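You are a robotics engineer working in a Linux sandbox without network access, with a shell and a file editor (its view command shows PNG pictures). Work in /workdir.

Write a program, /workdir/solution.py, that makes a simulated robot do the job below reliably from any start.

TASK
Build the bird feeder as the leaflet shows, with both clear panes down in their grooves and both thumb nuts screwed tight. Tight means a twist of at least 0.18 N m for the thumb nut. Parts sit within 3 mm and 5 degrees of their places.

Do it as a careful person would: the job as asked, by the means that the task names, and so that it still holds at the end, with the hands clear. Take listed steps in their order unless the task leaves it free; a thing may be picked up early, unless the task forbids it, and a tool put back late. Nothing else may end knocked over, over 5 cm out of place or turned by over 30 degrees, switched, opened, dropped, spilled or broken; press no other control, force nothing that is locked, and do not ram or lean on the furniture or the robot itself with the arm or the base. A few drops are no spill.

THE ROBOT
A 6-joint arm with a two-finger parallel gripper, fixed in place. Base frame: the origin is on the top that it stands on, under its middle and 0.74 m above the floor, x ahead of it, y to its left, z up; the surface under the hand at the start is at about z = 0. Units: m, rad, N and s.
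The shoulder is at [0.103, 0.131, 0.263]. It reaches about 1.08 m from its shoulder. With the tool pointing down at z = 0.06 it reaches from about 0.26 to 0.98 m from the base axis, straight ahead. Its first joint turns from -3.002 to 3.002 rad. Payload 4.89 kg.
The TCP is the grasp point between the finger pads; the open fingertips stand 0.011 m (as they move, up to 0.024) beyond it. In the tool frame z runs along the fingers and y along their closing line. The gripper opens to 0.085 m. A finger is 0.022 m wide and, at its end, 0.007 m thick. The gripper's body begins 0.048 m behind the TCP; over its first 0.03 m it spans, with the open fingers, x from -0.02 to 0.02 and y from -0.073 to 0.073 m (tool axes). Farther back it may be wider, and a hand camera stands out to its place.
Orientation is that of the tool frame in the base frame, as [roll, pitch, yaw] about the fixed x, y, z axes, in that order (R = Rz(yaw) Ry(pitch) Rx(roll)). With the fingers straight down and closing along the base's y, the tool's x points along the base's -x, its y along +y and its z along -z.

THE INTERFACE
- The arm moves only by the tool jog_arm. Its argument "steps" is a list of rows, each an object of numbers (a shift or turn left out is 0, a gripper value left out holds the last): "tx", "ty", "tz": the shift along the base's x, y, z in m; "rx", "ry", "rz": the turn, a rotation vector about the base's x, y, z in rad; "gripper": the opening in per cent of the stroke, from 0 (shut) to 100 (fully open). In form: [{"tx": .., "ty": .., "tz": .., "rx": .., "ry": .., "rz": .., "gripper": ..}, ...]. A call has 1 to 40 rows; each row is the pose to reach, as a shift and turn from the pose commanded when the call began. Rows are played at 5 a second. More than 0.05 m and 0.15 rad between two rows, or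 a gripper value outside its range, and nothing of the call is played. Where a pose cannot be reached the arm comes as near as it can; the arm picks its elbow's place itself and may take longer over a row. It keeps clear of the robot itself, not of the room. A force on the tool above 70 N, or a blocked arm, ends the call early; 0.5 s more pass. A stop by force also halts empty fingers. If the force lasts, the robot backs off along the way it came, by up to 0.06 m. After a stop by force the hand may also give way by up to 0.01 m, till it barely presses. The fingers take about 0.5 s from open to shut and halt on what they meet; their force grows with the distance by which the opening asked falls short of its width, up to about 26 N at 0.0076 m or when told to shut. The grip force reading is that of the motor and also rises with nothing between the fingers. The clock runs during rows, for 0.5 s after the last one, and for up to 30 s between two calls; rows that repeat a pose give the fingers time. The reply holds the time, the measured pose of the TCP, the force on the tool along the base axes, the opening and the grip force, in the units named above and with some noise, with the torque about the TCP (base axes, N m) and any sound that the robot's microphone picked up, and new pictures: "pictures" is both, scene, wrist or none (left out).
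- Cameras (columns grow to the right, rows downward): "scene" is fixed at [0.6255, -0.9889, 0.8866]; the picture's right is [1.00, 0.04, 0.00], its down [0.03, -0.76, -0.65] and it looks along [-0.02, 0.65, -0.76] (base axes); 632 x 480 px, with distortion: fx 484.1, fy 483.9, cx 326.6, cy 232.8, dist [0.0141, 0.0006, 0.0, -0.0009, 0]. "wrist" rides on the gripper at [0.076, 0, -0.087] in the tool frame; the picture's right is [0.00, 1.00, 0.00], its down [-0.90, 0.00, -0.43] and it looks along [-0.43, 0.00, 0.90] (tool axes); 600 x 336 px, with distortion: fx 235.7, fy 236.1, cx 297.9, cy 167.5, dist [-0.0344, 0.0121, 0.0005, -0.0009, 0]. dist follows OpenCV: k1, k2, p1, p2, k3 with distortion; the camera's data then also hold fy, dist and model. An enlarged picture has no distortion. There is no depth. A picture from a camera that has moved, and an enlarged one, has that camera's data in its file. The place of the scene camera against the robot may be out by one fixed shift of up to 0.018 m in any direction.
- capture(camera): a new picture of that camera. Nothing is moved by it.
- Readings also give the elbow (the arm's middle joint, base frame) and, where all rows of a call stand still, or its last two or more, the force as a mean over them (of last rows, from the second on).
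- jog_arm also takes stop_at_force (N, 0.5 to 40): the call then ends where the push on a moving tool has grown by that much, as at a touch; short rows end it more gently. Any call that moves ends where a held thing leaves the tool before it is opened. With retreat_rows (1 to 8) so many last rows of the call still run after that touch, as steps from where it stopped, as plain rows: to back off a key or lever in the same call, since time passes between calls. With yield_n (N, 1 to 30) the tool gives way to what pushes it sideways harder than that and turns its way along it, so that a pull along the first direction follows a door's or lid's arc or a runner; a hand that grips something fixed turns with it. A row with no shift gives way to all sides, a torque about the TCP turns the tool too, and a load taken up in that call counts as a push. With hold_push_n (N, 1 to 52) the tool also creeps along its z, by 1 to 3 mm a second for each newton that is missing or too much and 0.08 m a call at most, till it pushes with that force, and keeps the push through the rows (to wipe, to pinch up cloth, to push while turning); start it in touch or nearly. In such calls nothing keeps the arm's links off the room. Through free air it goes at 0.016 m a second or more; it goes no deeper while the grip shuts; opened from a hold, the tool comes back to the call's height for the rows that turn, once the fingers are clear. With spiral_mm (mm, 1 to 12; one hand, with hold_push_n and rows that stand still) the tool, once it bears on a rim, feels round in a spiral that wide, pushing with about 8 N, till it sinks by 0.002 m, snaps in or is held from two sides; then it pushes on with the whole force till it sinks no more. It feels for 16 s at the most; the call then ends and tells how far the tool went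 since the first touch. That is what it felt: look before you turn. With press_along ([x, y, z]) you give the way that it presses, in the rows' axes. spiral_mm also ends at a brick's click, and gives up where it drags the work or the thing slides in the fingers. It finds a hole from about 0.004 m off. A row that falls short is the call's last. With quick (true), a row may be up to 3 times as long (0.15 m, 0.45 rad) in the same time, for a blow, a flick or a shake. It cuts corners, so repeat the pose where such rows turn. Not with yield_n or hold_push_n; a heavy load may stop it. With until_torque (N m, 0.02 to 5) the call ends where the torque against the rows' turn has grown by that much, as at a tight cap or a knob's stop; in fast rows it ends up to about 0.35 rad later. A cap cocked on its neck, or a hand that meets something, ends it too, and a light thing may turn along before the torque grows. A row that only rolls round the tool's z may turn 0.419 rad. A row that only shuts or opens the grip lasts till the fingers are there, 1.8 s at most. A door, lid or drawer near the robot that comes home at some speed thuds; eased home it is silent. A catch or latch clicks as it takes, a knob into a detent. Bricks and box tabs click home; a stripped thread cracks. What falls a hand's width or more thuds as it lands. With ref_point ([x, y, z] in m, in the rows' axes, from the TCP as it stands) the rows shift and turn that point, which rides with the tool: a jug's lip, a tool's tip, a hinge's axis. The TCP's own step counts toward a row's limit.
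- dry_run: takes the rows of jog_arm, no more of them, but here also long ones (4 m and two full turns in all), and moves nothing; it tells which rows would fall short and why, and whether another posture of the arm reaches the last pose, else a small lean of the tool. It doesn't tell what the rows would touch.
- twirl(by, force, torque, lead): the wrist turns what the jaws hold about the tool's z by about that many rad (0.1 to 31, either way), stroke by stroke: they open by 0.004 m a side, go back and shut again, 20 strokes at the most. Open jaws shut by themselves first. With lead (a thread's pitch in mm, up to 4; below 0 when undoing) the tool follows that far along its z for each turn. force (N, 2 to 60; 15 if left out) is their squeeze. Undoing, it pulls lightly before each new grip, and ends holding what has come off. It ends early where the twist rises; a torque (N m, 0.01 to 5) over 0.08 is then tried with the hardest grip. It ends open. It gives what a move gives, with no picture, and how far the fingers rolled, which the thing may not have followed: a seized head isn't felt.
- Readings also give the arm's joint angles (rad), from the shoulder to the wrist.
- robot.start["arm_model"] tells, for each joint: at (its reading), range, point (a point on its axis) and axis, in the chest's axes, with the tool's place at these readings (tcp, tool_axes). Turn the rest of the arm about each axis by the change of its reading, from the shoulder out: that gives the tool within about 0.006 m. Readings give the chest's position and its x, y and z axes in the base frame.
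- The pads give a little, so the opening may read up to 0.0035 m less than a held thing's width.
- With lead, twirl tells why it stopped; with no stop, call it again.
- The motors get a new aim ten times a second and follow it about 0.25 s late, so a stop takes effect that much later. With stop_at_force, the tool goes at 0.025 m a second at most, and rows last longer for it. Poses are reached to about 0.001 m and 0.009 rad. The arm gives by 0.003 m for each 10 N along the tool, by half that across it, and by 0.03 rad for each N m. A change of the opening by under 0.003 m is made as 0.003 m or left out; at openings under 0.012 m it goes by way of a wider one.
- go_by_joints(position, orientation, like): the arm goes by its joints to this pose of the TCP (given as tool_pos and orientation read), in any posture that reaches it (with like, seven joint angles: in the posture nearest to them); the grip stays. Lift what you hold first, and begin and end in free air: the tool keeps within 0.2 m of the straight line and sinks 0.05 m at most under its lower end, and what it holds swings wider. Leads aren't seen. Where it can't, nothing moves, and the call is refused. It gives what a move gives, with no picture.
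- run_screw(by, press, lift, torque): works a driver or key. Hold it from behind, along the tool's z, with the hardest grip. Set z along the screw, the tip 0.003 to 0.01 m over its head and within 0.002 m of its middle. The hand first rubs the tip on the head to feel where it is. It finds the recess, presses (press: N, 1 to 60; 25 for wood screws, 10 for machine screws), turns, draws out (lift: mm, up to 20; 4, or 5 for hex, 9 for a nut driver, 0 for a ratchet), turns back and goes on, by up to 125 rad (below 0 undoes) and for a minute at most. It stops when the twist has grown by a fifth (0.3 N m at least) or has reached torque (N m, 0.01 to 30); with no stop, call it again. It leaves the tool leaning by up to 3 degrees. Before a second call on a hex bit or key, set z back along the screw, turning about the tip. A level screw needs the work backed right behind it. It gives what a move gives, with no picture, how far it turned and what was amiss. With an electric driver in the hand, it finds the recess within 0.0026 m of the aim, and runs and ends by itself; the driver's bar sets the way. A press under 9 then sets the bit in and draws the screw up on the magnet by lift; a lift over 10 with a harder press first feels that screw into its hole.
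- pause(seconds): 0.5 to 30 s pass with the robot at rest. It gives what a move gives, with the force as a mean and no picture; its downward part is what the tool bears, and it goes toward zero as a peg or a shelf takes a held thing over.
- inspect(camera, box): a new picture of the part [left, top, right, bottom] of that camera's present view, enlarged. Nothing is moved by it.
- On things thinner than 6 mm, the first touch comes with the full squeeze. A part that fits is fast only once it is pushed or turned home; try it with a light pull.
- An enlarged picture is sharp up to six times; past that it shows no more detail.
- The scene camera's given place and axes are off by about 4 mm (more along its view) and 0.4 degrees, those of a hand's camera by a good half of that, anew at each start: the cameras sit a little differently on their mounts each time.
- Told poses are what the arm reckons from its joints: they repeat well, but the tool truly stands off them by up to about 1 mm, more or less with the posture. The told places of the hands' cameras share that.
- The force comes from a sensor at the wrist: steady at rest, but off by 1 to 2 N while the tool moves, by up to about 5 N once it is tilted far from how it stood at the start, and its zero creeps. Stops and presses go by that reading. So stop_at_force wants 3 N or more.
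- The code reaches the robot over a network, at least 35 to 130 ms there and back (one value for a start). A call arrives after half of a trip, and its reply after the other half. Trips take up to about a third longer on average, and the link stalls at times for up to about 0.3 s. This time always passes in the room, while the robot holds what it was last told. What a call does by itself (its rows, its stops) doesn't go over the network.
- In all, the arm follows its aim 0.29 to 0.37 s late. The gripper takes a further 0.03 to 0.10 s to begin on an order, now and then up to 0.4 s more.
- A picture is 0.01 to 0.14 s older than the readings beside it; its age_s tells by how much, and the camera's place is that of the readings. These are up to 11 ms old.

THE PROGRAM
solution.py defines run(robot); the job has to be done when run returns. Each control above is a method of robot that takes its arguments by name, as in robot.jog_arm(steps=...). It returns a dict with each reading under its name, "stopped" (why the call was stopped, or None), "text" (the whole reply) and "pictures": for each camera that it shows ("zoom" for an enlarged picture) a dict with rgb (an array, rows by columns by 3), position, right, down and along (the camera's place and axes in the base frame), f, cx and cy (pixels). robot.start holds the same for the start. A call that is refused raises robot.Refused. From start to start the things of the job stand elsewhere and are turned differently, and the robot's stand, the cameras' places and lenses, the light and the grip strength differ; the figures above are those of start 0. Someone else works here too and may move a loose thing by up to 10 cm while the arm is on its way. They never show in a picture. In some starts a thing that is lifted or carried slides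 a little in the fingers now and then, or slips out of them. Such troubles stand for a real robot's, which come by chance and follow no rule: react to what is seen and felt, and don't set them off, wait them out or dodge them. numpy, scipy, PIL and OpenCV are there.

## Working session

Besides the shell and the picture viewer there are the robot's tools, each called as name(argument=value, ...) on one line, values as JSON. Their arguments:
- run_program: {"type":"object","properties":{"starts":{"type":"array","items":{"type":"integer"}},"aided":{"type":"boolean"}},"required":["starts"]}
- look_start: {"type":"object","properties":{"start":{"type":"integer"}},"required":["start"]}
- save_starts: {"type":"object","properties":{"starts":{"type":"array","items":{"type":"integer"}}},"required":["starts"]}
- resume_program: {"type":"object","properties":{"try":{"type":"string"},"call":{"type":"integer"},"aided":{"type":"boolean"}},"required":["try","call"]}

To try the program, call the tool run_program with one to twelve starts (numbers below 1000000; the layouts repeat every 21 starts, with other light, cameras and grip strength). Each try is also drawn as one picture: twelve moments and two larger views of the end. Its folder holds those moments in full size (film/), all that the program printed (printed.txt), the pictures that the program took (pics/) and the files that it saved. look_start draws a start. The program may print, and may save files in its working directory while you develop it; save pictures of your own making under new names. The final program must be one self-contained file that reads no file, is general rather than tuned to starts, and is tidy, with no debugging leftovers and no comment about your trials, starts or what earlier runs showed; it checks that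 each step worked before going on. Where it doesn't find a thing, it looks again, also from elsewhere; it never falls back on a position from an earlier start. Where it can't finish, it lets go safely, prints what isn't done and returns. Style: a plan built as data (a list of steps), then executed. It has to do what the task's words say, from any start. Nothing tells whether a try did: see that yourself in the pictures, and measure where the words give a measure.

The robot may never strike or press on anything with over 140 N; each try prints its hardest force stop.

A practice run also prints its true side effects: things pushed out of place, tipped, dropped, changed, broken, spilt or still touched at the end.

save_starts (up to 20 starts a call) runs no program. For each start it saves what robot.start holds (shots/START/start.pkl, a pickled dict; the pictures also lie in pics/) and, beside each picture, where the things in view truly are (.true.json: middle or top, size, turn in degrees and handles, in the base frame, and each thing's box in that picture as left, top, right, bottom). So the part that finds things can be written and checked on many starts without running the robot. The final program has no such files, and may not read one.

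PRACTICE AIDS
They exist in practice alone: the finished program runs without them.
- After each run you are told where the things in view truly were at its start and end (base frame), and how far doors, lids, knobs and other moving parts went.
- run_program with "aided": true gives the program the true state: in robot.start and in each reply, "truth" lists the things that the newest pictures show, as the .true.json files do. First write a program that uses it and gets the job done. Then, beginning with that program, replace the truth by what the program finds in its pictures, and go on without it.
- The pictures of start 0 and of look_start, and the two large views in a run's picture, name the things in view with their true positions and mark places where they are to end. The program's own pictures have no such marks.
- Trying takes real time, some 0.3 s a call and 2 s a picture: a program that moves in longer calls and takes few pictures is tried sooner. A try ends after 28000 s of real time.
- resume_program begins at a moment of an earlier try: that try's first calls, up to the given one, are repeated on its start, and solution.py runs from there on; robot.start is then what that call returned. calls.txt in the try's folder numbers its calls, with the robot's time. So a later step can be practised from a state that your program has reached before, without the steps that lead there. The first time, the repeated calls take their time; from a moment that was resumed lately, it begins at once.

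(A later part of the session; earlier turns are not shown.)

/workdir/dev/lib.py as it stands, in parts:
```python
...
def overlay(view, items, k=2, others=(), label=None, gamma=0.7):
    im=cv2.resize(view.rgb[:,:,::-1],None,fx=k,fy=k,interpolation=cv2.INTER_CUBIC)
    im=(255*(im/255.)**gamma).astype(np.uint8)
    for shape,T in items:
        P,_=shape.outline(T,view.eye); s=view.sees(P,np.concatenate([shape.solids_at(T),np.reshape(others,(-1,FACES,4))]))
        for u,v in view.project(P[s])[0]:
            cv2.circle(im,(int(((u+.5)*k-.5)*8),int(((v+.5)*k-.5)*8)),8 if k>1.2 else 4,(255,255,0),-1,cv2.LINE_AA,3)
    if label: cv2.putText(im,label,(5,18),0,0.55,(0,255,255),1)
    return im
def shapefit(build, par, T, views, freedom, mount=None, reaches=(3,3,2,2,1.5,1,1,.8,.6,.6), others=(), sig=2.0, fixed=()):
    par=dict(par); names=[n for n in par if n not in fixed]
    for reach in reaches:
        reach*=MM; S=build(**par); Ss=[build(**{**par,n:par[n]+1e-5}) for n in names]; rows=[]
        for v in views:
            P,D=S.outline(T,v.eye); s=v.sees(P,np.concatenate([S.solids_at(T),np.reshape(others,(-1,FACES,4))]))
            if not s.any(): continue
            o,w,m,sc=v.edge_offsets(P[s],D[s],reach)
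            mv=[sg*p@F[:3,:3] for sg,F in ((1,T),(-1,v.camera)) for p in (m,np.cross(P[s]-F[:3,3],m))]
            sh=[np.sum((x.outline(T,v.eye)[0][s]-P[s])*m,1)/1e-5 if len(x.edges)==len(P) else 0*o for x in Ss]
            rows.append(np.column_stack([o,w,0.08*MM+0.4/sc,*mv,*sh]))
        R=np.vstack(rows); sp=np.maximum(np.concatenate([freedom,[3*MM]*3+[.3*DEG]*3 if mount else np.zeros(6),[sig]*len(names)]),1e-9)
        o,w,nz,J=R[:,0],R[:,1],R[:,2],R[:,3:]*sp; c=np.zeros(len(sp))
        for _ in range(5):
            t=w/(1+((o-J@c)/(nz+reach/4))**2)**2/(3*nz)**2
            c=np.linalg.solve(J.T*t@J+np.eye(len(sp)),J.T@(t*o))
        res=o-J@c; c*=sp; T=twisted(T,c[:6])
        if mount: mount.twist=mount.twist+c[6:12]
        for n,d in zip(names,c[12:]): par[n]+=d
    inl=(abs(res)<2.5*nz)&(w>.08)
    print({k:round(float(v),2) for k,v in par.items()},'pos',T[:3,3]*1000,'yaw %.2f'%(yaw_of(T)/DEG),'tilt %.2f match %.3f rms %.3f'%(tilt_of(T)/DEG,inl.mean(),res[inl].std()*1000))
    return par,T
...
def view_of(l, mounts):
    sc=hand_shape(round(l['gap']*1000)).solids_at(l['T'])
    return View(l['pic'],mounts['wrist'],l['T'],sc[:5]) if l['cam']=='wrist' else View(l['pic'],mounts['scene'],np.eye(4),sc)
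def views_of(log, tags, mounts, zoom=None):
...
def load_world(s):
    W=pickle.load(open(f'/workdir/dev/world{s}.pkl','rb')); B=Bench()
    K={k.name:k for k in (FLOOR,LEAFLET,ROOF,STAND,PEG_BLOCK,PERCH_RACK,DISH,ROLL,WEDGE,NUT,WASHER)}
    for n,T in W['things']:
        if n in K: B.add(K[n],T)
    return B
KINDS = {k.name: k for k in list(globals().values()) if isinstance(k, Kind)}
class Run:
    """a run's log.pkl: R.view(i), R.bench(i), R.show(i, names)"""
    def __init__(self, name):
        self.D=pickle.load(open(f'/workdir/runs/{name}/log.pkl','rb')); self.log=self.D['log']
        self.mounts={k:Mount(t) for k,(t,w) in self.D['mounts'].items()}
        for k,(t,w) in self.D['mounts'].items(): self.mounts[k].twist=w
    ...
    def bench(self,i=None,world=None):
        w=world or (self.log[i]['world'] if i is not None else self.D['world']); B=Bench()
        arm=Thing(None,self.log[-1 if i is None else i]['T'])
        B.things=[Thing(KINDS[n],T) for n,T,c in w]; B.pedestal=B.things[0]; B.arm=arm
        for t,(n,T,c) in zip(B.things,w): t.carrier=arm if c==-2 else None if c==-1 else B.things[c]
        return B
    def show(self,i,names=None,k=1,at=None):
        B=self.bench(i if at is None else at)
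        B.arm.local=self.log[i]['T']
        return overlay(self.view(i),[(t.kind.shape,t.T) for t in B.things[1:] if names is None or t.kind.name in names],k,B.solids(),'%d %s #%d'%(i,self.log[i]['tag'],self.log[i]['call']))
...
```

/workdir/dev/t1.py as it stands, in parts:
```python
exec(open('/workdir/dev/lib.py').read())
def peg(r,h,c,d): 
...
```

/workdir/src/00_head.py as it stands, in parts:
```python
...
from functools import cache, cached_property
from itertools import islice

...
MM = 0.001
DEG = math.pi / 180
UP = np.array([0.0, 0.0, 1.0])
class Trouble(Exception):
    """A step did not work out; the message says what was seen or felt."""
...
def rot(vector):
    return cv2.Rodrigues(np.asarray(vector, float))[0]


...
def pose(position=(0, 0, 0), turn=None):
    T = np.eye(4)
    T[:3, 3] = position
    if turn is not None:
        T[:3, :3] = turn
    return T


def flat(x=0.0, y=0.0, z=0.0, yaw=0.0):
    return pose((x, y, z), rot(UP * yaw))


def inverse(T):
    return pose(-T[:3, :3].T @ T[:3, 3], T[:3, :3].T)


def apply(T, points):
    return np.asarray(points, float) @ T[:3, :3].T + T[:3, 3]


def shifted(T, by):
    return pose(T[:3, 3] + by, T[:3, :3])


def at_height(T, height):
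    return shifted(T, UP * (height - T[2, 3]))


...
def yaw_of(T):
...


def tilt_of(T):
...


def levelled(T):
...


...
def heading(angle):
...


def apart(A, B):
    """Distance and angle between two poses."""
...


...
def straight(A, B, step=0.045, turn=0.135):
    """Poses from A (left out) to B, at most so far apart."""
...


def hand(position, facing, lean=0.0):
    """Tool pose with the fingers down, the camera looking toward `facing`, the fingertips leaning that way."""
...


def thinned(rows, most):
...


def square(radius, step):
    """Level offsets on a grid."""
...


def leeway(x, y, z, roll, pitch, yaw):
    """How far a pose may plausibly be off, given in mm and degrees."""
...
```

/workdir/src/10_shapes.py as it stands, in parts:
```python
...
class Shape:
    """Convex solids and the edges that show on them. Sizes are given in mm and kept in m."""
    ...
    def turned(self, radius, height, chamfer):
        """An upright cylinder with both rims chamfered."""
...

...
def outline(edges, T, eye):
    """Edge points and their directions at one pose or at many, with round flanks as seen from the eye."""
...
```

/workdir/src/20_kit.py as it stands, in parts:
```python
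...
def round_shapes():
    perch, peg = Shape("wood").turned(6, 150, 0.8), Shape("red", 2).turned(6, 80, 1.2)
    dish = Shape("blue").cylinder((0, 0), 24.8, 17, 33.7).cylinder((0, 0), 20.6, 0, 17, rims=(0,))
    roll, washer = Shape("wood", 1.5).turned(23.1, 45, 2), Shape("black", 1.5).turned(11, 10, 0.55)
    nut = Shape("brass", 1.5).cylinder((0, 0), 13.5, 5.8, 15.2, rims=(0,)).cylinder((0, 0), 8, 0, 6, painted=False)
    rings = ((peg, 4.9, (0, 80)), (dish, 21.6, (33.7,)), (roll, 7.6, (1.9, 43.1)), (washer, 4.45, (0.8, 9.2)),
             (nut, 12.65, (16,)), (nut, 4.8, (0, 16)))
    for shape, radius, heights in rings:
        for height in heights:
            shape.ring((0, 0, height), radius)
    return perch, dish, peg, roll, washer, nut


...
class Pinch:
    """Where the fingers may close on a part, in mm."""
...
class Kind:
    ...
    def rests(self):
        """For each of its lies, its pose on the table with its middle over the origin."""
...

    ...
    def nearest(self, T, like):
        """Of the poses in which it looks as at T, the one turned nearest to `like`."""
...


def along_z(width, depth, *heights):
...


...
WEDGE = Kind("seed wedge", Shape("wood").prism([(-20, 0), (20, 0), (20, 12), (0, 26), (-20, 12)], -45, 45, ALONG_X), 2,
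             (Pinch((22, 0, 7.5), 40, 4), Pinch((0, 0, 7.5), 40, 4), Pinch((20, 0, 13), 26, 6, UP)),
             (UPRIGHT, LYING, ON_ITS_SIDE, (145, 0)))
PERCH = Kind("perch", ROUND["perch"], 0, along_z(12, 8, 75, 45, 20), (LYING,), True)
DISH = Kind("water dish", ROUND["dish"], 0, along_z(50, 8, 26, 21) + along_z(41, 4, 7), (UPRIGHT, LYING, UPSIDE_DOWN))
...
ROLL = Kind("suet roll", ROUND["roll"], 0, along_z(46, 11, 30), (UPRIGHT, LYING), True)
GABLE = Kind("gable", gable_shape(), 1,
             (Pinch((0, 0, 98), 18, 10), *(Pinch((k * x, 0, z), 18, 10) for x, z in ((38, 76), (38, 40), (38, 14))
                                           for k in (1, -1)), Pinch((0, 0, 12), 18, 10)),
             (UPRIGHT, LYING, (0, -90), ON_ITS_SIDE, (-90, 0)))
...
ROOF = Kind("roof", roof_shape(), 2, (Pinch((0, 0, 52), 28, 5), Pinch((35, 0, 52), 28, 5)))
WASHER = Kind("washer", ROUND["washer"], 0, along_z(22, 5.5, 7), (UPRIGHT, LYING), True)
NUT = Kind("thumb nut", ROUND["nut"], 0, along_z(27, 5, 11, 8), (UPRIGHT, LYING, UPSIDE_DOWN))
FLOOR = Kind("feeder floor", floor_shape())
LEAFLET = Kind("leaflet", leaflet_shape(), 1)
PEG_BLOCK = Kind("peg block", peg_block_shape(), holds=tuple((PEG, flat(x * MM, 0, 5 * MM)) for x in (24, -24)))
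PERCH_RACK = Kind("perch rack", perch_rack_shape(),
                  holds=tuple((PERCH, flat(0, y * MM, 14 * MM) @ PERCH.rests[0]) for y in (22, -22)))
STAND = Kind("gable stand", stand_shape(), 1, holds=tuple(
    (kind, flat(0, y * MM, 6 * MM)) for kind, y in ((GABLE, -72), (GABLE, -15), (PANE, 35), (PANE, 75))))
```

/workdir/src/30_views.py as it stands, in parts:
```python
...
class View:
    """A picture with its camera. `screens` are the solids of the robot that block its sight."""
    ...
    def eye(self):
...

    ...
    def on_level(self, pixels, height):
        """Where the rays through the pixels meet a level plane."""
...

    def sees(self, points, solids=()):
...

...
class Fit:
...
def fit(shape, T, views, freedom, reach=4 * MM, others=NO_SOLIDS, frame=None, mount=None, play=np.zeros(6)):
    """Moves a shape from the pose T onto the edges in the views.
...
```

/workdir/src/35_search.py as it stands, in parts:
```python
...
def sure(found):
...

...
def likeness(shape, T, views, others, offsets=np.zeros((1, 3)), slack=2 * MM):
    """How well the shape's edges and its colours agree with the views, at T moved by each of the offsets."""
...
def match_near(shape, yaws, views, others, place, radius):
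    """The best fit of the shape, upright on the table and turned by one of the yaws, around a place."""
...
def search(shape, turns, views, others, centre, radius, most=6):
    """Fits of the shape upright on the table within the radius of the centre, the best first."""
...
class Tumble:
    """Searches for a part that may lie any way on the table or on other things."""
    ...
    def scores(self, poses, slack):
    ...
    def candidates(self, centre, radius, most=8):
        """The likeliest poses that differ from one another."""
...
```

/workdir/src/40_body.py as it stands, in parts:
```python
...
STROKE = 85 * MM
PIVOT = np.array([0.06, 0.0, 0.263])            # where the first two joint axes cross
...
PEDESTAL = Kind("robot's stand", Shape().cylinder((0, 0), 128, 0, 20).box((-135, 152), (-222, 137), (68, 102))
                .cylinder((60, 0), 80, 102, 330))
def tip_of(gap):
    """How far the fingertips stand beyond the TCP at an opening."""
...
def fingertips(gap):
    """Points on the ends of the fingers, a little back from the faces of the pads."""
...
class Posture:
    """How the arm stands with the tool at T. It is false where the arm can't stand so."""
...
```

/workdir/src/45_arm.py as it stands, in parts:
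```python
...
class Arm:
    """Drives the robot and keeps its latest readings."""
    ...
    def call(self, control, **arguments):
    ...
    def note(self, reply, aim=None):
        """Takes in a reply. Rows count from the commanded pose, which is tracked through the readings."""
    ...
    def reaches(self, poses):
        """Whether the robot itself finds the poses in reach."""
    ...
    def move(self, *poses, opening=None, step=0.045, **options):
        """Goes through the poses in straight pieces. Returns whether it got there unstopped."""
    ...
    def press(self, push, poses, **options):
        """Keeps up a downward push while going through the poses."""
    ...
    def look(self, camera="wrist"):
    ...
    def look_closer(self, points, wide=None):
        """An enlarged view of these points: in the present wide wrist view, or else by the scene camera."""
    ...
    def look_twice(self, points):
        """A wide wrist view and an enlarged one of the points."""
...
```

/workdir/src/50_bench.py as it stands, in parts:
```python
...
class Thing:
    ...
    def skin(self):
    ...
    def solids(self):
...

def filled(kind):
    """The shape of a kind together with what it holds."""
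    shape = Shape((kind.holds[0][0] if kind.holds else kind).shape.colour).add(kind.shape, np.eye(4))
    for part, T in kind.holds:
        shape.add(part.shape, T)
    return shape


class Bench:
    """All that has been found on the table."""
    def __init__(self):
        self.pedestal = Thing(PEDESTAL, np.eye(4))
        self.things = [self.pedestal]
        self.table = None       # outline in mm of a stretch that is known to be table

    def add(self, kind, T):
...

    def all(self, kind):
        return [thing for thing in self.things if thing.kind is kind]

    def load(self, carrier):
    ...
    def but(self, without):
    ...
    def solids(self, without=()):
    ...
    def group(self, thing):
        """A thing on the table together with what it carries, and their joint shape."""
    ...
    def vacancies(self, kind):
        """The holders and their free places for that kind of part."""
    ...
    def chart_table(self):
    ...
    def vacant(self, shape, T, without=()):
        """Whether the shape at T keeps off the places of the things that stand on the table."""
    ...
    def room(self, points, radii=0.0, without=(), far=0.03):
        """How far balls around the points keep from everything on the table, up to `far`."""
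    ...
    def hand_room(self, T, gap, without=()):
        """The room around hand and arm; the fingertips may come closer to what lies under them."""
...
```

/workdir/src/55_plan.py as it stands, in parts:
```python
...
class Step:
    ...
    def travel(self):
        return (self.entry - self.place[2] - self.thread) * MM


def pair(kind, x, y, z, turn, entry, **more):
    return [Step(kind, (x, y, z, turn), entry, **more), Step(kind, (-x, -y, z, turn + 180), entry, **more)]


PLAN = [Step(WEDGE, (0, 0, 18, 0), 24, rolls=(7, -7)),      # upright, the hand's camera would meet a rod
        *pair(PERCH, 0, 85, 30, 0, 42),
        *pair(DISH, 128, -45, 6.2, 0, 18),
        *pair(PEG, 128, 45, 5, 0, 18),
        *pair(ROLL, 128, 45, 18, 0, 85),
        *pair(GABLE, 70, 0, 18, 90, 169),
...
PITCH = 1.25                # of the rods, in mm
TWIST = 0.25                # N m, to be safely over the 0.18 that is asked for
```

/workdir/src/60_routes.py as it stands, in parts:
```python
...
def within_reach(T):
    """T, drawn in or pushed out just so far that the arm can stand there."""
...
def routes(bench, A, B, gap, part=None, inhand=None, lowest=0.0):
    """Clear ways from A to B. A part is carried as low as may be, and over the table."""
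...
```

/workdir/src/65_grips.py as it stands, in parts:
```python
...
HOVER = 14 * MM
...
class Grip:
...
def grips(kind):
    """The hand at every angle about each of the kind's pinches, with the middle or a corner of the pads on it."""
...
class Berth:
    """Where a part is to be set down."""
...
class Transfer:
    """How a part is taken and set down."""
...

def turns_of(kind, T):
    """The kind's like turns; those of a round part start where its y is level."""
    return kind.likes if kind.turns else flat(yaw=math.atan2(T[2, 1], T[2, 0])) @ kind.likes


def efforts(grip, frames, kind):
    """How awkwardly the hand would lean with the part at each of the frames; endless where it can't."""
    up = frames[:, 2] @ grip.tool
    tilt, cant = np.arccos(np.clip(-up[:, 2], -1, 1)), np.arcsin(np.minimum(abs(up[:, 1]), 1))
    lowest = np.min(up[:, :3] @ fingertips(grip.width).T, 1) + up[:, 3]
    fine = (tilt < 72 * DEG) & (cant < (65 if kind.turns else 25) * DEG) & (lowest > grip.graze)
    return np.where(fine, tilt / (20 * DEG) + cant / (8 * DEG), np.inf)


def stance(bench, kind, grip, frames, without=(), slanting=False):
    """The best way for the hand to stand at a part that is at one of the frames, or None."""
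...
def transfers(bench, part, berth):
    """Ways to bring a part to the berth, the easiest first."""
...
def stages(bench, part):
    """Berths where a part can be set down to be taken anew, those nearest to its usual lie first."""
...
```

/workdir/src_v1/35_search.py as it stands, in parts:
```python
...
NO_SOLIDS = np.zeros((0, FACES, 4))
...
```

```bash
cd /workdir; python3 - <<'E'
s=open('src/20_kit.py').read()
s=s.replace('turned(11, 10, 0.55)','turned(11, 9, 0.15)').replace('(0.8, 9.2)','(0.6, 8.4)').replace('along_z(22, 5.5, 7)','along_z(22, 5, 6.5)')
open('src/20_kit.py','w').write(s)
s=open('src/55_plan.py').read().replace('147.7','148'); open('src/55_plan.py','w').write(s)
E
cat > src/70_survey.py <<'E'


# ---------------------------------------------------------------- getting to know the table

KIT = ((ROOF, 1), (STAND, 1), (PEG_BLOCK, 1), (PERCH_RACK, 1), (DISH, 2), (ROLL, 2), (WEDGE, 1), (NUT, 2), (WASHER, 2))
# Where the hand looks from, in the feeder floor's frame: x, y, the way it faces, and whether the floor is enlarged.
LOOKOUTS = ((0, -0.09, 90, True), (-0.2, -0.2, 90, False), (0.22, -0.2, 90, False), (-0.07, 0, 0, True),
            (0.2, 0.03, -90, False), (0, 0.06, -90, True), (-0.24, 0, -90, False))
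MORE_LOOKOUTS = ((0.3, -0.15, 0), (0.3, 0.1, -30), (0, -0.22, -45), (-0.25, -0.15, -135), (-0.25, 0.12, 135))
HIGH, ALOFT = 0.3, 0.21
FIXED = np.zeros(6)
LYING_FLAT = leeway(10, 10, 0.1, 0.02, 0.02, 3)
AS_SEEN = leeway(3, 3, 0.5, 0.1, 0.1, 2)
IN_HOLDER = leeway(4, 1, 0.3, 1.5, 0.8, 1)


class Scout:
    """Gets the hand about, and keeps the bench true to what the cameras show."""

    def __init__(self, robot):
        self.arm, self.bench = Arm(robot), Bench()
        self.hold = 0.0         # the opening at which the fingers shut on what they hold

    @property
    def floor(self):
        return self.bench.all(FLOOR)[0]

    @property
    def held(self):
        return next(iter(self.bench.load(self.arm)), None)

    def mind_grip(self):
        """Notices when the part has left the fingers, and takes it off the bench until it is found again."""
        part, arm = self.held, self.arm
        if part and (abs(arm.gap - self.hold) > min(4.5 * MM, self.hold / 2) or "left the tool" in (arm.stopped or "")):
            self.bench.lose(part)
            arm.grip(max(arm.gap, self.hold) + 9 * MM)
            raise Trouble(f"the {part.kind.name} left the fingers")

    def touch(self, *poses, **how):
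        """Moves, and returns whether the hand got there unstopped."""
        arrived = self.arm.move(*poses, **how)
        self.mind_grip()
        return arrived

    def go(self, *poses, **how):
        if not self.touch(*poses, **how):
            raise Trouble(f"the arm stopped: {self.arm.stopped}")

    def route(self, goal, opening=0.0, lowest=ALOFT):
        part, gap = self.held, max(self.arm.gap, opening)
        found = routes(self.bench, self.arm.aim, goal, gap, *((part, part.local) if part else (None, None, lowest)))
        return next(filter(self.arm.reaches, found), None)

    def travel(self, goal, opening=None, path=None):
        path = path or self.route(goal, opening or 0.0)
        if not path:
            raise Trouble("no clear way for the arm")
        self.go(*path[1:], opening=opening, step=17 * MM if self.held else 45 * MM)

    def stand(self, poses, lowest=ALOFT):
        """Brings the open hand to the first of the poses that it can get to."""
        for T in map(within_reach, poses):
            path = self.bench.hand_room(T, STROKE) > 20 * MM and self.route(T, STROKE, lowest)
            if path:
                self.travel(T, STROKE, path)
                return True
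        return False

    def look_from(self, position, facing):
        """A wrist view from about that place, or None if the hand can't get there."""
        if self.stand((hand(position, facing + turn * DEG) for turn in (0, 20, -20, 45, -45)), HIGH):
            return self.arm.look()
        return None

    def look_at(self, place, radius, lean=0.0, sides=(0, 120, -120)):
        """Wide and enlarged views of what is round a place, from several sides."""
        views, camera = [], self.arm.mounts["wrist"].told
        for side in sides:
            facings = math.atan2(*(place - PIVOT)[1::-1]) + (side + np.array([0, 25, -25, 45, -45])) * DEG
            poses = [shifted(H, place - apply(H @ camera, (0, 0, distance)))
                     for distance in (0.33, 0.42) for H in (hand((0, 0, 0), facing, lean) for facing in facings)]
            if self.stand(sorted(poses, key=lambda T: not Posture(T))):
                views += self.arm.look_twice(place + np.array([heading(k * math.pi / 4) for k in range(8)]) * radius)
        return views

    # The first look round

    def find_floor(self):
        """The feeder floor's rough pose, its x pointing away from the robot."""
        here = Posture(self.arm.T).swing
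        for swing in (None, 0.7, -0.5, 0, 1.4, -1.2):
            if swing is not None:
                self.look_from(PIVOT * [1, 1, 0] + heading(here + swing) * 0.5 + UP * HIGH, here + swing + 0.3)
            for camera in ("scene", "wrist"):
                view = self.arm.look(camera)
                fits = search(FLOOR.shape, 2, [view], PEDESTAL.shape.solids, view.on_level(view.size / 2, 0)[0], 0.6)
                if fits and fits[0].match > 0.55 and fits[0].colour > 0.8:
                    T = fits[0].T
                    return T if T[:3, 0] @ (T[:3, 3] - PIVOT) > 0 else T @ flat(yaw=math.pi)
        raise Trouble("the feeder floor is nowhere to be seen")

    def look_round(self, F):
        """Looks over the table and fits the wrist camera's seat on the feeder floor. None if that didn't fit."""
        views, close, mount = [], [], self.arm.mounts["wrist"]
        for x, y, facing, enlarge in LOOKOUTS:
            view = self.look_from(apply(F, (x, y, HIGH)), yaw_of(F) + facing * DEG)
            if view and enlarge:
                if not close:
                    fits = search(FLOOR.shape, 2, [view], NO_SOLIDS, F[:3, 3], 0.15)
                    F = FLOOR.nearest(fits[0].T, F) if fits else F
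                close.append(self.arm.look_closer(apply(F, FLOOR.shape.skin), view))
            views += [view] if view else []
        for reach in (8 * MM, 2 * MM):
            F = levelled(fit(FLOOR.shape, F, views + close, LYING_FLAT, reach, mount=mount,
                             play=leeway(3, 3, 3, 0.3, 0.3, 0.3)).T)
        if len(close) < 2 or min(fit(FLOOR.shape, F, [view], AS_SEEN / 10, 1 * MM).match for view in close) < 0.65:
            mount.twist = np.zeros(6)
            return None
        self.bench.add(FLOOR, F)
        return views

    def find_leaflet(self, views):
        F, best = self.floor.T, None
        for side, x in ((side, x) for side in (0, math.pi) for x in (0, 0.16, -0.16)):
            found = match_near(LEAFLET.shape, yaw_of(F) + side + np.arange(-30, 31, 5) * DEG, views,
                               self.bench.solids(), apply(F @ flat(yaw=side), (x, 0.19, 0)), 0.11)
            if self.bench.vacant(LEAFLET.shape, found.T) and (not best or found.match > best.match):
                best = found
            if best and best.match > 0.52:
                break
        if best and best.match > 0.45:
            self.bench.add(LEAFLET, best.T)

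    def take_stock(self, views):
        """Adds what the views show of the kit, and returns whether that is all of it."""
        if not self.bench.all(LEAFLET):
            self.find_leaflet(views)
        for kind, count in KIT:
            if len(self.bench.all(kind)) < count:
                shape = filled(kind)
                for found in search(shape, kind.turns, views, self.bench.solids(), self.floor.place, 0.68, 3 + 3 * count):
                    if sure(found) and len(self.bench.all(kind)) < count and self.bench.vacant(shape, found.T):
                        self.bench.add(kind, found.T)
        return all(len(self.bench.all(kind)) == count for kind, count in ((LEAFLET, 1), *KIT))

    def look_farther(self):
        F = self.floor.T
        views = [self.look_from(apply(F, (x, y, HIGH)), yaw_of(F) + facing * DEG) for x, y, facing in MORE_LOOKOUTS]
        return [view for view in views if view]

    def settle_scene_camera(self, views):
        """Fits the scene camera's seat on all that the wrist camera has found."""
        mount, F, whole = self.arm.mounts["scene"], self.floor.T, Shape()
        for thing in self.bench.things[1:]:
            whole.add(thing.kind.shape, thing.T)
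        seen = match_near(FLOOR.shape, [yaw_of(F)], views, self.bench.solids([self.floor]), F[:3, 3], 45 * MM)
        mount.twist[:3] = (F - seen.T)[:3, 3] @ mount.told[:3, :3]
        for reach in (12 * MM, 5 * MM):
            fit(whole, np.eye(4), views, FIXED, reach, PEDESTAL.shape.solids, mount=mount,
                play=leeway(10, 10, 10, 0.5, 0.5, 0.5))

    def survey(self):
        self.go(within_reach(at_height(self.arm.aim, max(HIGH, self.arm.aim[2, 3]))))
        views = next(filter(None, (self.look_round(self.find_floor()) for _ in range(3))), None)
        if not views:
            raise Trouble("the views of the feeder floor don't agree")
        if not self.take_stock(views):
            self.take_stock(views + self.look_farther())
        self.bench.chart_table()
        self.settle_scene_camera([self.arm.overview, self.arm.look("scene"), self.arm.look_closer(self.floor.skin)])

    # Keeping track

    def refit(self, thing, views):
        """Fits the feeder floor or a holder anew, and returns its pose as it shows from here."""
        shape, others = thing.kind.shape, self.bench.solids([thing])
        found = fit(shape, thing.T, views, AS_SEEN, 4 * MM, others)
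        if found.count > 60 and found.match < 0.6:
            things, whole = self.bench.group(thing)
            near = match_near(whole, yaw_of(thing.T) + np.arange(-10, 11, 2) * DEG, views[:1],
                              self.bench.solids(things), thing.T[:3, 3], 28 * MM)
            before = thing.T
            thing.put(near.T)
            again = fit(shape, near.T, views, AS_SEEN, 3 * MM, self.bench.solids([thing]))
            found = again if again.match > found.match + 0.15 and again.count > 60 else found
            thing.put(before)
        thing.put(levelled(found.T))
        return found.T

    def overlook(self, points, thing, T):
        """A list of the scene camera's enlarged view of the points, trued on a thing that shows at T."""
        view = self.arm.look_closer(points)
        view.mount = copy.copy(view.mount)
        things, shape = self.bench.group(thing)
        found = fit(shape, T, [view], FIXED, 3 * MM, self.bench.solids(things), mount=view.mount,
                    play=leeway(0, 0, 0, 0.1, 0.1, 0.02))
        return [view] if found.match > 0.4 else []

    def strayed(self, views):
        """A thing that could be in the way and that the views no longer show in its place, or None."""
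        for thing in self.bench.things[1:]:
            if not thing.carrier and thing.kind is not LEAFLET and thing.skin[:, 2].max() > 20 * MM:
                things, shape = self.bench.group(thing)
                others, paint = self.bench.solids(things), apply(thing.T, shape.paint[shape.colour])
                clear = [view for view in views if view.sees(paint, others).mean() > 0.7]
                if clear and likeness(shape, thing.T, clear, others, slack=3 * MM).sum() < 0.5:
                    return thing
        return None

    def sight(self, part):
        """Refits a part and its holder from here. Returns what turned out to be gone from its place, or None."""
        views, holder, T = self.arm.look_twice(part.skin), part.carrier, part.T
        shape, others = part.kind.shape, self.bench.solids([part])
        if holder:
            things, whole = self.bench.group(holder)
            found = match_near(whole, [yaw_of(holder.T)], views[:1], self.bench.solids(things), holder.T[:3, 3], 12 * MM)
            if not sure(found):
                return holder
            holder.put(found.T)
            foot = flat(*part.place[:2], part.skin[:, 2].min(), yaw_of(holder.T))
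            found = fit(shape, part.T, views, IN_HOLDER, 4 * MM, self.bench.solids([part]), foot)
        else:
            offsets = square(12 * MM, 2 * MM).reshape(-1, 3)
            shift = offsets[likeness(shape, T, views, others, offsets).sum(0).argmax()]
            found = fit(shape, shifted(T, shift), views, AS_SEEN, 4 * MM, others, pose(part.place + shift))
            found.colour = likeness(shape, found.T, views, others)[1, 0]
        if not (found.match > 0.35 if holder else sure(found)):
            return part
        part.put(found.T, holder)
        return self.strayed([views[0], self.arm.look("scene")])

    def find_holder(self, thing):
        """Searches for a holder, or the feeder floor, that is no longer where it was."""
        things, shape = self.bench.group(thing)
        place, views = thing.T[:3, 3], []
        for side, radius in ((0, 0.14), (100, 0.14), (-100, 0.3), (180, 0.7)):
            views += self.look_at(place + UP * 0.06, 0.2, sides=(side,))
            for found in search(shape, thing.kind.turns, views[::2], self.bench.solids(things), place, radius):
                if sure(found) and self.bench.vacant(shape, found.T, things):
                    thing.put(thing.kind.nearest(found.T, thing.T))
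                    return
        raise Trouble(f"the {thing.kind.name} is nowhere to be seen")

    def nests(self, kind):
        """For each place that would guide such a part, the poses in which it might stick there."""
        places = [(holder.T @ T, 20 * MM) for holder, T in self.bench.vacancies(kind)]
        places += [(self.floor.T @ step.seat, step.travel + step.thread * MM) for step in PLAN if step.kind is kind
                   and not any(step.holds(other, self.floor) for other in self.bench.all(kind))]
        yaws = np.arange(0, 360, 4) * DEG if kind is GABLE else [0.0]
        return [np.array([shifted(T @ flat(yaw=yaw), UP * rise) for yaw in yaws for rise in np.arange(0, travel, 2 * MM)])
                for T, travel in places]

    def make_out(self, kind, views, centre, radius):
        """The best fit of a part that lies anyhow around the centre."""
        tumble, others, fits = Tumble(kind, views, self.bench.things), self.bench.solids(), []
        nested = [poses[tumble.scores(poses, 2 * MM).argmax()] for poses in self.nests(kind)]
        for T in nested + tumble.candidates(centre, radius):
            found = fit(kind.shape, T, views, ANYHOW, 4 * MM, others, pose(apply(T, kind.shape.middle)))
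            found.colour = likeness(kind.shape, found.T, views, others)[1, 0]
            fits += [found] * (found.count > 40)
        return max(fits, key=lambda found: found.score, default=Fit(np.eye(4), 0.0, 0))

    def find_part(self, part):
        """Searches for a part that has fallen or has been moved, first near where it was, then all over."""
        self.bench.lose(part)
        kind, centre, views = part.kind, part.place * [1, 1, 0] + UP * 0.02, []
        for radius, lean, sides in ((0.14, 0, (0, 120, -120)), (0.3, 30, (180, 60, -60)), (0.7, 0, ())):
            views += self.look_at(centre, min(radius, 0.2), lean * DEG, sides) if sides else self.look_farther()
            found = self.make_out(kind, views + [self.arm.look("scene")], centre, radius)
            place = apply(found.T, kind.shape.middle)
            if found.match > 0.3 and (math.dist(place, centre) > 0.09 or not sure(found)):
                close = self.look_at(place, kind.shape.radius + 0.03, lean * DEG, (30, 150, -90))
                found = self.make_out(kind, close, place, 0.04) if close else found
            if sure(found):
                self.bench.regain(part, found.T)
                return
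        raise Trouble(f"the {kind.name} is nowhere to be seen")

    def find_again(self, thing):
        (self.find_part if thing.kind.pinches else self.find_holder)(thing)
E
cat > src/80_build.py <<'E'


# ---------------------------------------------------------------- building

IN_HAND = leeway(1.2, 0.5, 2, 0.5, 2, 0.5)
SEATED = leeway(2, 2, 2, 2, 2, 2)


def best_fit(fits):
    """The best of the fits; the first one is the likeliest and is preferred a little."""
    return max(fits, key=lambda found: found.match + 0.06 * (found is fits[0]))


class Builder(Scout):
    """Takes the parts and puts them in their places."""

    def __init__(self, robot):
        super().__init__(robot)
        self.done = {}          # step: the part that it has put in
        self.tight = set()      # the nuts that have been screwed tight

    # Taking a part

    def clear_of(self, part, T, grip, way, margin):
        """The tool at T drawn back along the way until the fingertips are above the part and what stands with it."""
        near = self.bench.group(part.carrier)[0] if part.carrier and part.carrier.kind.holds else [part]
        rise = max(thing.skin[:, 2].max() for thing in near) + margin - apply(T, fingertips(grip.width))[:, 2].min()
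        return shifted(T, way * min(rise / way[2], 0.1))

    def over(self, part, transfer):
        return self.clear_of(part, transfer.take(part), transfer.grip, transfer.pick.way, 15 * MM)

    def lift(self, part, transfer):
        """The way from the grip to where the part can go straight up."""
        take = transfer.take(part)
        if transfer.pick.way is UP:
            return [take]
        return [shifted(T, UP * 3 * MM) for T in (take, self.over(part, transfer))]

    def choose(self, part, step):
        """The easiest transfer of a part to its place or, failing that, to where it is better to take."""
        for berth in chain([Berth(self.floor, step.settings, step.travel)], stages(self.bench, part)):
            for transfer in islice(transfers(self.bench, part, berth), 6):
                path, lift = self.route(self.over(part, transfer), transfer.pick.opening), self.lift(part, transfer)
                carry = path and next(routes(self.bench, lift[-1], transfer.hover, transfer.grip.width, part,
                                             inverse(transfer.grip.tool)), None)
                if carry and self.arm.reaches([*thinned(path, 14), *lift, *thinned(carry, 23),
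                                               shifted(transfer.hover, -UP * (berth.travel + HOVER))]):
                    return transfer, path
        raise Trouble(f"no grip reaches the {part.kind.name}")

    def approach(self, part, step):
        """Brings the open hand over a part and returns how it is to be taken; None if things have moved."""
        (transfer, path), before = self.choose(part, step), part.T
        self.travel(path[-1], transfer.pick.opening, path)
        gone = self.sight(part)
        if gone:
            self.find_again(gone)
        return transfer if not gone and apart(before, part.T)[0] < 5 * MM else None

    def pick(self, part, transfer):
        arm, grip, lift = self.arm, transfer.grip, self.lift(part, transfer)
        take, over = transfer.take(part), self.over(part, transfer)
        self.go(over)
        arm.move(take, step=4 * MM, stop_at_force=6)
        trouble = apart(arm.T, take)[0] > 2.5 * MM and f"the fingers met something on their way to the {part.kind.name}"
        if not trouble:
            arm.grip(0.0)
            if not -min(4.5 * MM, grip.width / 2) < arm.gap - grip.width < 2.5 * MM:
                trouble = f"the fingers shut to {arm.gap / MM:.0f} mm instead of on the {part.kind.name}"
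                arm.grip(transfer.pick.opening)
        if trouble:
            self.go(over, step=10 * MM)
            self.bench.lose(part)
            raise Trouble(trouble)
        local = inverse(arm.T) @ part.T @ transfer.turn
        aside = apply(local, np.multiply(grip.pinch.point, MM))[1]
        part.put(arm.T @ shifted(local, (0, -aside, 0)), arm)
        self.hold = arm.gap
        if len(lift) > 1:
            self.go(*lift, step=8 * MM)

    # Setting it down

    def measure(self, transfer):
        """Fits the berth and the held part in the same views, and returns the tool pose that seats the part."""
        part, arm, berth, shape = self.held, self.arm, transfer.berth, self.held.kind.shape
        target = apply(berth.T @ transfer.seat, shape.skin)
        target[:, 2] = target[:, 2].min() + berth.travel
        points = np.vstack([target, part.skin])
        views = arm.look_twice(points)
        seen = self.refit(berth.carrier, views) if berth.carrier else np.eye(4)
        views += self.overlook(points, berth.carrier, seen) if berth.carrier else []
        pinch = pose(apply(part.T, np.multiply(transfer.grip.pinch.point, MM)), arm.T[:3, :3])
        others, local, fits = self.bench.solids([part]), inverse(pinch) @ part.T, []
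        for pitches in ((0,), (7, -7, 15, -15, 25, -25)):
            for slide, pitch in product((0, 5 * MM, 10 * MM), pitches):
                T = shifted(pinch @ pose(turn=rot((0, pitch * DEG, 0))) @ local, -UP * slide)
                fits.append(fit(shape, T, views, IN_HAND, 3.5 * MM, others, pinch))
            if best_fit(fits).match > 0.5:
                break
        part.put(best_fit(fits).T, arm)
        goal = part.kind.nearest(seen @ transfer.seat, part.T) @ inverse(part.local)
        if best_fit(fits).match < 0.3 or self.bench.hand_room(goal, arm.gap, (part,)) < -1 * MM:
            raise Trouble(f"the {part.kind.name} sits askew in the fingers")
        return goal

    def lower(self, goal, travel, push):
        """Lowers the part toward its seat until it bears, slowest where it enters. Returns how far it is short."""
        arm, entry = self.arm, goal[2, 3] + travel
        marks = [(entry + 4 * MM, 4 * MM), (entry - 5 * MM, 1.7 * MM), (goal[2, 3] + 4 * MM, 5 * MM),
                 (goal[2, 3] - (1.5 * MM if travel else 5 * MM), 2 * MM)]
        path = [arm.aim]
        for height, step in marks:
            if marks[-1][0] <= height < path[-1][2, 3]:
                path += straight(path[-1], at_height(goal, height), step)
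        self.touch(*path, stop_at_force=push)
        return arm.T[2, 3] - goal[2, 3]

    def insert(self, transfer):
        arm, travel, name = self.arm, transfer.berth.travel, self.held.kind.name
        for _ in range(4):
            goal = self.measure(transfer)
            self.touch(shifted(goal, UP * (travel + 10 * MM)), step=5 * MM, stop_at_force=8)
            for push in (6, 10, 14):
                if self.lower(goal, travel, push) < (2 * MM if travel else 8 * MM):
                    return
                goal = self.measure(transfer)
                short = arm.T[2, 3] - goal[2, 3]
                if short < 2 * MM:
                    return
                if short > travel + 5 * MM:
                    break
                if short > travel - 4 * MM:
                    arm.press(12, [arm.aim] * 2, spiral_mm=3)
                else:
                    about = pose(self.held.place)
                    arm.press(10, [about @ flat(yaw=k * DEG) @ inverse(about) @ arm.aim
                                   for k in (0, 0.7, 1.4, 2, 1.4, 0.7, 0, -0.7, -1.4, -2, -1.4, -0.7, 0, 0)])
                self.mind_grip()
                if arm.T[2, 3] - goal[2, 3] < 2 * MM:
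                    return
                goal = at_height(arm.aim, goal[2, 3])
            self.go(at_height(arm.aim, max(goal[2, 3] + travel, arm.aim[2, 3]) + HOVER), step=10 * MM)
        raise Trouble(f"the {name} doesn't go into its place")

    def let_go(self, part, transfer):
        arm, holder = self.arm, transfer.berth.carrier
        part.put(part.T, holder if holder and holder.kind.holds else None)
        arm.grip(transfer.put.opening)
        self.go(self.clear_of(part, arm.aim, transfer.grip, UP, 20 * MM), step=12 * MM)

    def free_hand(self):
        """Sets down what the hand holds, at a free place if it can get to one."""
        part, arm = self.held, self.arm
        grip = Grip(inverse(part.local), Pinch(apply(inverse(part.local), UP * 0.01) / MM, self.hold / MM, 2))
        for berth in stages(self.bench, part):
            seats = np.concatenate([seat @ turns_of(part.kind, seat) for seat in berth.seats])
            put = stance(self.bench, part.kind, grip, berth.T @ seats, (part,))
            transfer = put and Transfer(grip, np.eye(4), put, berth, seats[put.index], put)
            path = put and self.route(transfer.hover)
            if path:
                self.travel(transfer.hover, path=path)
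                self.lower(shifted(transfer.hover, -UP * (berth.travel + HOVER)), berth.travel, 6)
                break
        else:
            self.touch(at_height(arm.aim, 0.0), step=5 * MM, stop_at_force=6)
        self.bench.lose(part)
        arm.grip(arm.gap + 12 * MM)

    # Nuts

    def twirl(self, part):
        """Runs the nut between the fingers down until it is tight."""
        arm = self.arm
        part.put(part.T)
        for _ in range(5):
            arm.note(arm.call("twirl", by=25.0, force=30, torque=TWIST, lead=PITCH))
            if arm.stopped:
                if "torque" in arm.stopped:
                    self.tight.add(part)
                break

    def tighten(self, part):
        """Takes a nut that stands on its rod from straight above, and screws it down."""
        arm, grip = self.arm, min(grips(NUT), key=lambda grip: grip.cost + grip.tool[2, 2])
        frames = pose(part.place - NUT.shape.middle) @ NUT.likes
        best = stance(self.bench, NUT, grip, frames, (part,))
        if not best:
            raise Trouble("the hand can't stand over the thumb nut")
        take = frames[best.index] @ grip.tool
        self.travel(shifted(take, UP * 30 * MM), best.opening)
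        arm.move(take, step=4 * MM, stop_at_force=6)
        self.twirl(part)
        self.go(shifted(arm.aim, UP * 35 * MM), step=12 * MM)

    # Checking

    def check(self, part, step):
        """Fits a part that has been let go of at its place."""
        shape, floor = part.kind.shape, self.floor
        views = self.arm.look_twice(part.skin)
        seen = self.refit(floor, views)
        views += self.overlook(part.skin, floor, seen)
        seat, others = part.kind.nearest(seen @ step.seat, part.T), self.bench.solids([part])
        found = best_fit([fit(shape, T, views, SEATED, 3.5 * MM, others, pose(apply(T, shape.middle)))
                          for T in (shifted(seat, UP * rise * MM) for rise in (0, 6, 12))])
        part.put(floor.T @ inverse(seen) @ found.T)
        if found.match < 0.4:
            self.bench.lose(part)

    def audit(self):
        """Looks the feeder over, and takes back the steps whose parts no longer show in their places."""
        views = self.look_at(self.floor.place, 0.16, sides=(70, -110))
        self.refit(self.floor, views)
        for step, part in list(self.done.items()):
            found = fit(part.kind.shape, part.T, views, SEATED / 2, 3 * MM, self.bench.solids([part]), pose(part.place))
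            if found.count > 60 and found.match < 0.4:
                self.bench.lose(self.done.pop(step))

    # The steps

    def advance(self, step, part):
        """Does the next thing that a part needs on its way to its place."""
        if self.held:
            self.free_hand()
        elif part not in self.bench.things:
            self.find_part(part)
            if self.done and self.bench.room(part.skin, 0.0, self.bench.but([self.floor]), 0.1) < 0.06:
                self.audit()
        elif step.thread and step.holds(part, self.floor, step.thread * MM):
            self.tighten(part)
            self.check(part, step)
        elif transfer := self.approach(part, step):
            self.pick(part, transfer)
            self.travel(transfer.hover)
            self.insert(transfer)
            arrived = transfer.berth.carrier is self.floor
            if arrived and step.thread and tilt_of(self.arm.T) > 177 * DEG:
                self.twirl(part)
            self.let_go(part, transfer)
            if arrived:
                self.check(part, step)

    def fetch(self, step):
        """The part for a step: one that has gone astray, else the nearest."""
        kind = step.kind
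        if not any(part.carrier is not self.floor for part in self.bench.all(kind) + self.bench.lost if part.kind is kind):
            self.take_stock(self.look_at(self.floor.place, 0.3) + self.look_farther())
        loose = [part for part in self.bench.lost + self.bench.things if part.kind is kind and part.carrier is not self.floor]
        return min(loose, key=lambda part: (part not in self.bench.lost, math.dist(part.place, self.floor.place)),
                   default=Thing(kind, self.floor.T))

    def do(self, step):
        part, troubles = self.fetch(step), 0
        for _ in range(20):
            try:
                self.advance(step, part)
            except Trouble as trouble:
                print(f"Trouble with the {part.kind.name}: {trouble}")
                troubles += 1
            if (part in self.bench.things and not part.carrier and step.holds(part, self.floor)
                    and (part in self.tight or not step.thread)):
                part.put(part.kind.nearest(self.floor.T @ step.seat, part.T), self.floor)
                self.done[step] = part
                return
            if troubles > 7:
                break
        raise Trouble(f"the {part.kind.name} can't be put in its place")

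    def build(self, plan):
        self.survey()
        for _ in range(2 * len(plan)):
            if len(self.done) == len(plan):
                self.audit()
            step = next((step for step in plan if step not in self.done), None)
            if not step:
                return
            self.do(step)

    def withdraw(self):
        """Leaves the hand empty and well above everything."""
        if self.held:
            self.free_hand()
        self.go(within_reach(at_height(self.arm.aim, max(HIGH, self.arm.aim[2, 3]))), step=20 * MM)


def run(robot):
    builder = Builder(robot)
    for job in (lambda: builder.build(PLAN), builder.withdraw):
        try:
            job()
        except Trouble as trouble:
            print("Stopped:", trouble)
    left = [step.kind.name for step in PLAN if step not in builder.done]
    print("Not done: " + ", ".join(left) if left else "The bird feeder is built.")
E
python3 - <<'E'
s=open('/workdir/src/00_head.py').read().replace('from itertools import islice','from itertools import chain, islice, product'); open('/workdir/src/00_head.py','w').write(s)
s=open('/workdir/src/55_plan.py').read()
s=s.replace('''        return (self.entry - self.place[2] - self.thread) * MM
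''','''        return (self.entry - self.place[2] - self.thread) * MM

    def holds(self, part, floor, above=0.0):
        """Whether the part is at this place, or so far above it at the most."""
        seat = part.kind.nearest(floor.T @ self.seat, part.T)
        off = part.skin - apply(seat, part.kind.shape.skin)
        return np.linalg.norm(off - UP * np.clip(off[:, 2].mean(), 0, above), axis=1).max() < 3.8 * MM
''')
open('/workdir/src/55_plan.py','w').write(s)
s=open('/workdir/src/50_bench.py').read()
s=s.replace('''        self.table = None ''','''        self.lost = []          # parts that are not where they were last seen
        self.table = None ''')
s=s.replace('''    def all(self, kind):''','''    def lose(self, part):
        part.put(part.T)
        self.things = self.but([part])
        self.lost += [part] * (part not in self.lost)

    def regain(self, part, T):
        """Puts a lost part back: in a holder's free place, squarely on the table, or just as it was seen."""
        kind, middle = part.kind, pose(apply(T, part.kind.shape.middle))
        nests = [holder for holder, U in self.vacancies(kind) if math.dist(apply(holder.T @ U, kind.shape.middle),
                                                                           middle[:3, 3]) < 8 * MM]
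        for rest, like in product(kind.rests, turns_of(kind, T)):
            up = (T @ like)[:3, :3] @ rest[2, :3]
            U = middle @ pose(turn=rot(np.cross(up, UP))) @ inverse(middle) @ T @ like
            if up[2] > math.cos(5 * DEG) and abs(U[2, 3] - rest[2, 3]) < 2 * MM:
                T = at_height(U, rest[2, 3])
                break
        part.put(T, next(iter(nests), None))
        self.lost.remove(part)
        self.things.append(part)

    def all(self, kind):''')
s=s.replace('''def filled(kind):''','''def turns_of(kind, T):
    """The kind's like turns; those of a round part at T start where its y is level."""
    return kind.likes if kind.turns else flat(yaw=math.atan2(T[2, 1], T[2, 0])) @ kind.likes


def filled(kind):''')
open('/workdir/src/50_bench.py','w').write(s)
s=open('/workdir/src/65_grips.py').read()
i=s.index('def turns_of'); j=s.index('def efforts'); s=s[:i]+s[j:]
open('/workdir/src/65_grips.py','w').write(s)

s=open('/workdir/dev/lib.py').read()
s=s.replace('shape.outline(T,view.eye)','outline(shape.edges,T,view.eye)').replace('S.outline(T,v.eye)','outline(S.edges,T,v.eye)').replace('x.outline(T,v.eye)','outline(x.edges,T,v.eye)')
s=s.replace("View(l['pic'],mounts['scene'],np.eye(4),sc)","View(l['pic'],mounts['scene'],np.eye(4),np.concatenate([sc,Posture(l['T']).solids()]))")
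s=s.replace("B.things=[Thing(KINDS[n],T) for n,T,c in w]","B.things=[Thing(KINDS[n],T@PERCH.rests[0] if n=='perch' and self.old else T) for n,T,c in w]")
s=s.replace("self.log=self.D['log']","self.log=self.D['log']; self.old=name<'018'")
s=s.replace("        return B\n    def show","        B.chart_table()\n        return B\n    def show")
open('/workdir/dev/lib.py','w').write(s)
E
cat > dev/t2.py <<'E'
# offline planner test on the 014 worlds
exec(open('/workdir/dev/lib.py').read())
for s in sys.argv[1:]:
    R=Run(f'014_start{s}'); B=R.bench(world=R.D['states'][0]['world']); F=B.all(FLOOR)[0]; out=[]
    for n,step in enumerate(PLAN):
        part=min([p for p in B.all(step.kind) if p.carrier is not F],key=lambda p:math.dist(p.place,F.place))
        t0=time.time(); t=next(transfers(B,part,Berth(F,step.settings,step.travel)),None); t1=time.time()
        if t:
            path=next(routes(B,t.take(part),t.hover,t.grip.width,part,inverse(t.grip.tool)),None)
            low=[apply(T@inverse(t.grip.tool),part.kind.shape.skin)[:,2].min()*1000 for T in path] if path else [0]
            pin=inverse(t.grip.tool)@np.r_[np.multiply(t.grip.pinch.point,MM),1]
            out.append('%-6s c%.1f lean %2.0f pin%s x%.0f d%.0f op %.0f/%.0f%s t %.1f+%.1f n%d low %s'%(part.kind.name[-6:],t.cost,180-tilt_of(t.take(part))/DEG,t.grip.pinch.point,pin[0]*1000,(tip_of(t.grip.width)-pin[2])*1000,t.pick.opening*1000,t.put.opening*1000,'' if t.pick.way is UP else ' slant',t1-t0,time.time()-t1,len(low),thinned(low,9).round().astype(int).tolist()))
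        else: out.append(part.kind.name+' NONE %.1f'%(t1-t0))
        part.put(F.T@step.seat,F)
    print(s,*out,sep='\n')
E
python3 dev/t2.py 3 5
```

```text
3
 wedge c1.3 lean  0 pin(22, 0, 7.5) x0 d4 op 56/56 t 0.1+0.3 n25 low [0, 20, 40, 40, 59, 70, 128, 147, 38]
perch  c0.1 lean  0 pin(0, 0, 75) x0 d8 op 28/28 t 0.1+0.2 n23 low [14, 41, 22, 62, 122, 166, 188, 142, 56]
perch  c0.1 lean  0 pin(0, 0, 75) x0 d8 op 28/28 t 0.0+0.2 n14 low [14, 41, 41, 41, 41, 22, 40, 62, 56]
r dish c0.8 lean  8 pin(0, 0, 26) x0 d8 op 66/66 t 0.1+0.3 n34 low [0, 20, 20, 20, 41, 24, 62, 101, 32]
r dish c4.4 lean 30 pin(0, 0, 26) x-0 d8 op 66/59 t 1.3+0.3 n27 low [0, 85, 119, 136, 136, 136, 124, 93, 32]
et peg c0.0 lean  0 pin(0, 0, 68) x0 d10 op 28/28 t 0.1+0.2 n25 low [5, 45, 28, 20, 20, 20, 38, 38, 32]
et peg c0.0 lean  0 pin(0, 0, 68) x0 d10 op 28/28 t 0.0+0.3 n31 low [5, 45, 41, 24, 40, 23, 61, 45, 32]
t roll c1.9 lean 15 pin(0, 0, 30) x-0 d11 op 62/62 t 0.1+0.3 n32 low [0, 20, 27, 27, 20, 35, 83, 102, 99]
t roll c4.6 lean 38 pin(0, 0, 30) x0 d11 op 62/62 t 0.4+0.4 n46 low [0, 27, 27, 20, 36, 62, 62, 62, 99]
gable  c0.4 lean  0 pin(0, 0, 98) x-0 d10 op 34/34 t 0.2+0.3 n31 low [6, 46, 81, 104, 152, 188, 169, 169, 183]
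gable  c0.9 lean  0 pin(0, 0, 98) x0 d10 op 34/34 t 0.2+0.4 n41 low [6, 46, 46, 82, 122, 163, 188, 188, 183]
pane   c0.6 lean  0 pin(0, 0, 66) x0 d10 op 19/19 t 0.1+0.3 n26 low [6, 46, 60, 68, 124, 123, 124, 135, 129]
pane   c0.8 lean  8 pin(0, 0, 66) x-0 d10 op 19/19 t 0.1+0.3 n35 low [6, 46, 20, 20, 20, 20, 43, 104, 129]
roof   c0.9 lean  0 pin(0, 0, 52) x0 d5 op 44/44 t 0.1+0.3 n29 low [0, 29, 60, 85, 159, 174, 174, 164, 145]
washer c0.0 lean  0 pin(0, 0, 6.5) x0 d5 op 38/38 t 0.0+0.2 n19 low [0, 20, 20, 38, 98, 139, 168, 188, 183]
washer c2.8 lean  8 pin(0, 0, 6.5) x6 d3 op 38/38 t 0.1+0.3 n43 low [0, 20, 20, 20, 20, 66, 126, 165, 183]
mb nut c0.0 lean  0 pin(0, 0, 11) x0 d5 op 43/43 t 0.0+0.2 n23 low [0, 20, 20, 20, 62, 102, 162, 188, 183]
mb nut c0.0 lean  0 pin(0, 0, 11) x0 d5 op 43/43 t 0.0+0.3 n37 low [0, 20, 45, 45, 39, 95, 138, 182, 183]
5
 wedge c2.1 lean  0 pin(22, 0, 7.5) x0 d4 op 56/56 t 0.1+0.2 n23 low [0, 35, 35, 59, 62, 62, 61, 79, 38]
perch  c0.1 lean  0 pin(0, 0, 75) x0 d8 op 28/28 t 0.1+0.2 n23 low [14, 41, 22, 64, 125, 166, 188, 141, 56]
perch  c0.1 lean  0 pin(0, 0, 75) x0 d8 op 28/28 t 0.1+0.2 n15 low [14, 41, 41, 41, 41, 22, 41, 62, 56]
r dish c0.0 lean  0 pin(0, 0, 26) x0 d8 op 66/66 t 0.0+0.3 n34 low [0, 20, 20, 41, 41, 41, 37, 62, 32]
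r dish c1.2 lean  8 pin(0, 0, 26) x0 d8 op 66/66 t 0.1+0.2 n23 low [0, 20, 20, 45, 82, 85, 73, 73, 32]
et peg c0.0 lean  0 pin(0, 0, 68) x0 d10 op 28/28 t 0.0+0.2 n22 low [5, 45, 22, 20, 38, 60, 60, 38, 32]
et peg c0.0 lean  0 pin(0, 0, 68) x0 d10 op 28/28 t 0.0+0.3 n33 low [5, 45, 41, 24, 41, 20, 62, 45, 32]
t roll c0.0 lean  0 pin(0, 0, 30) x0 d11 op 62/62 t 0.0+0.3 n34 low [0, 20, 20, 29, 27, 58, 60, 85, 99]
t roll c3.8 lean 30 pin(0, 0, 30) x-0 d11 op 62/62 t 0.2+0.4 n52 low [0, 20, 20, 43, 45, 41, 40, 62, 99]
gable  c0.4 lean  0 pin(0, 0, 98) x-0 d10 op 34/34 t 0.2+0.3 n29 low [6, 46, 60, 60, 60, 66, 102, 166, 183]
gable  c0.4 lean  0 pin(0, 0, 98) x-0 d10 op 34/34 t 0.2+0.2 n21 low [6, 46, 46, 46, 60, 87, 147, 188, 183]
pane   c0.4 lean  0 pin(0, 0, 66) x0 d10 op 19/19 t 0.1+0.3 n26 low [6, 46, 60, 60, 62, 62, 83, 131, 129]
pane   c0.8 lean  7 pin(0, 0, 66) x-0 d10 op 19/19 t 0.1+0.3 n35 low [6, 46, 38, 20, 20, 20, 62, 106, 129]
roof   c0.1 lean  0 pin(0, 0, 52) x0 d5 op 44/44 t 0.0+0.3 n25 low [0, 38, 78, 143, 164, 154, 154, 154, 145]
washer c0.0 lean  0 pin(0, 0, 6.5) x0 d5 op 38/38 t 0.0+0.2 n19 low [0, 20, 20, 38, 94, 134, 168, 188, 183]
washer c4.8 lean 15 pin(0, 0, 6.5) x6 d3 op 38/38 t 0.0+0.4 n53 low [0, 20, 20, 45, 37, 35, 117, 159, 183]
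mb nut c0.0 lean  0 pin(0, 0, 11) x0 d5 op 43/43 t 0.0+0.2 n23 low [0, 20, 20, 20, 48, 88, 148, 188, 183]
mb nut c1.5 lean  7 pin(0, 0, 11) x0 d5 op 43/43 t 0.0+0.3 n46 low [0, 20, 20, 40, 20, 69, 120, 163, 183]
```

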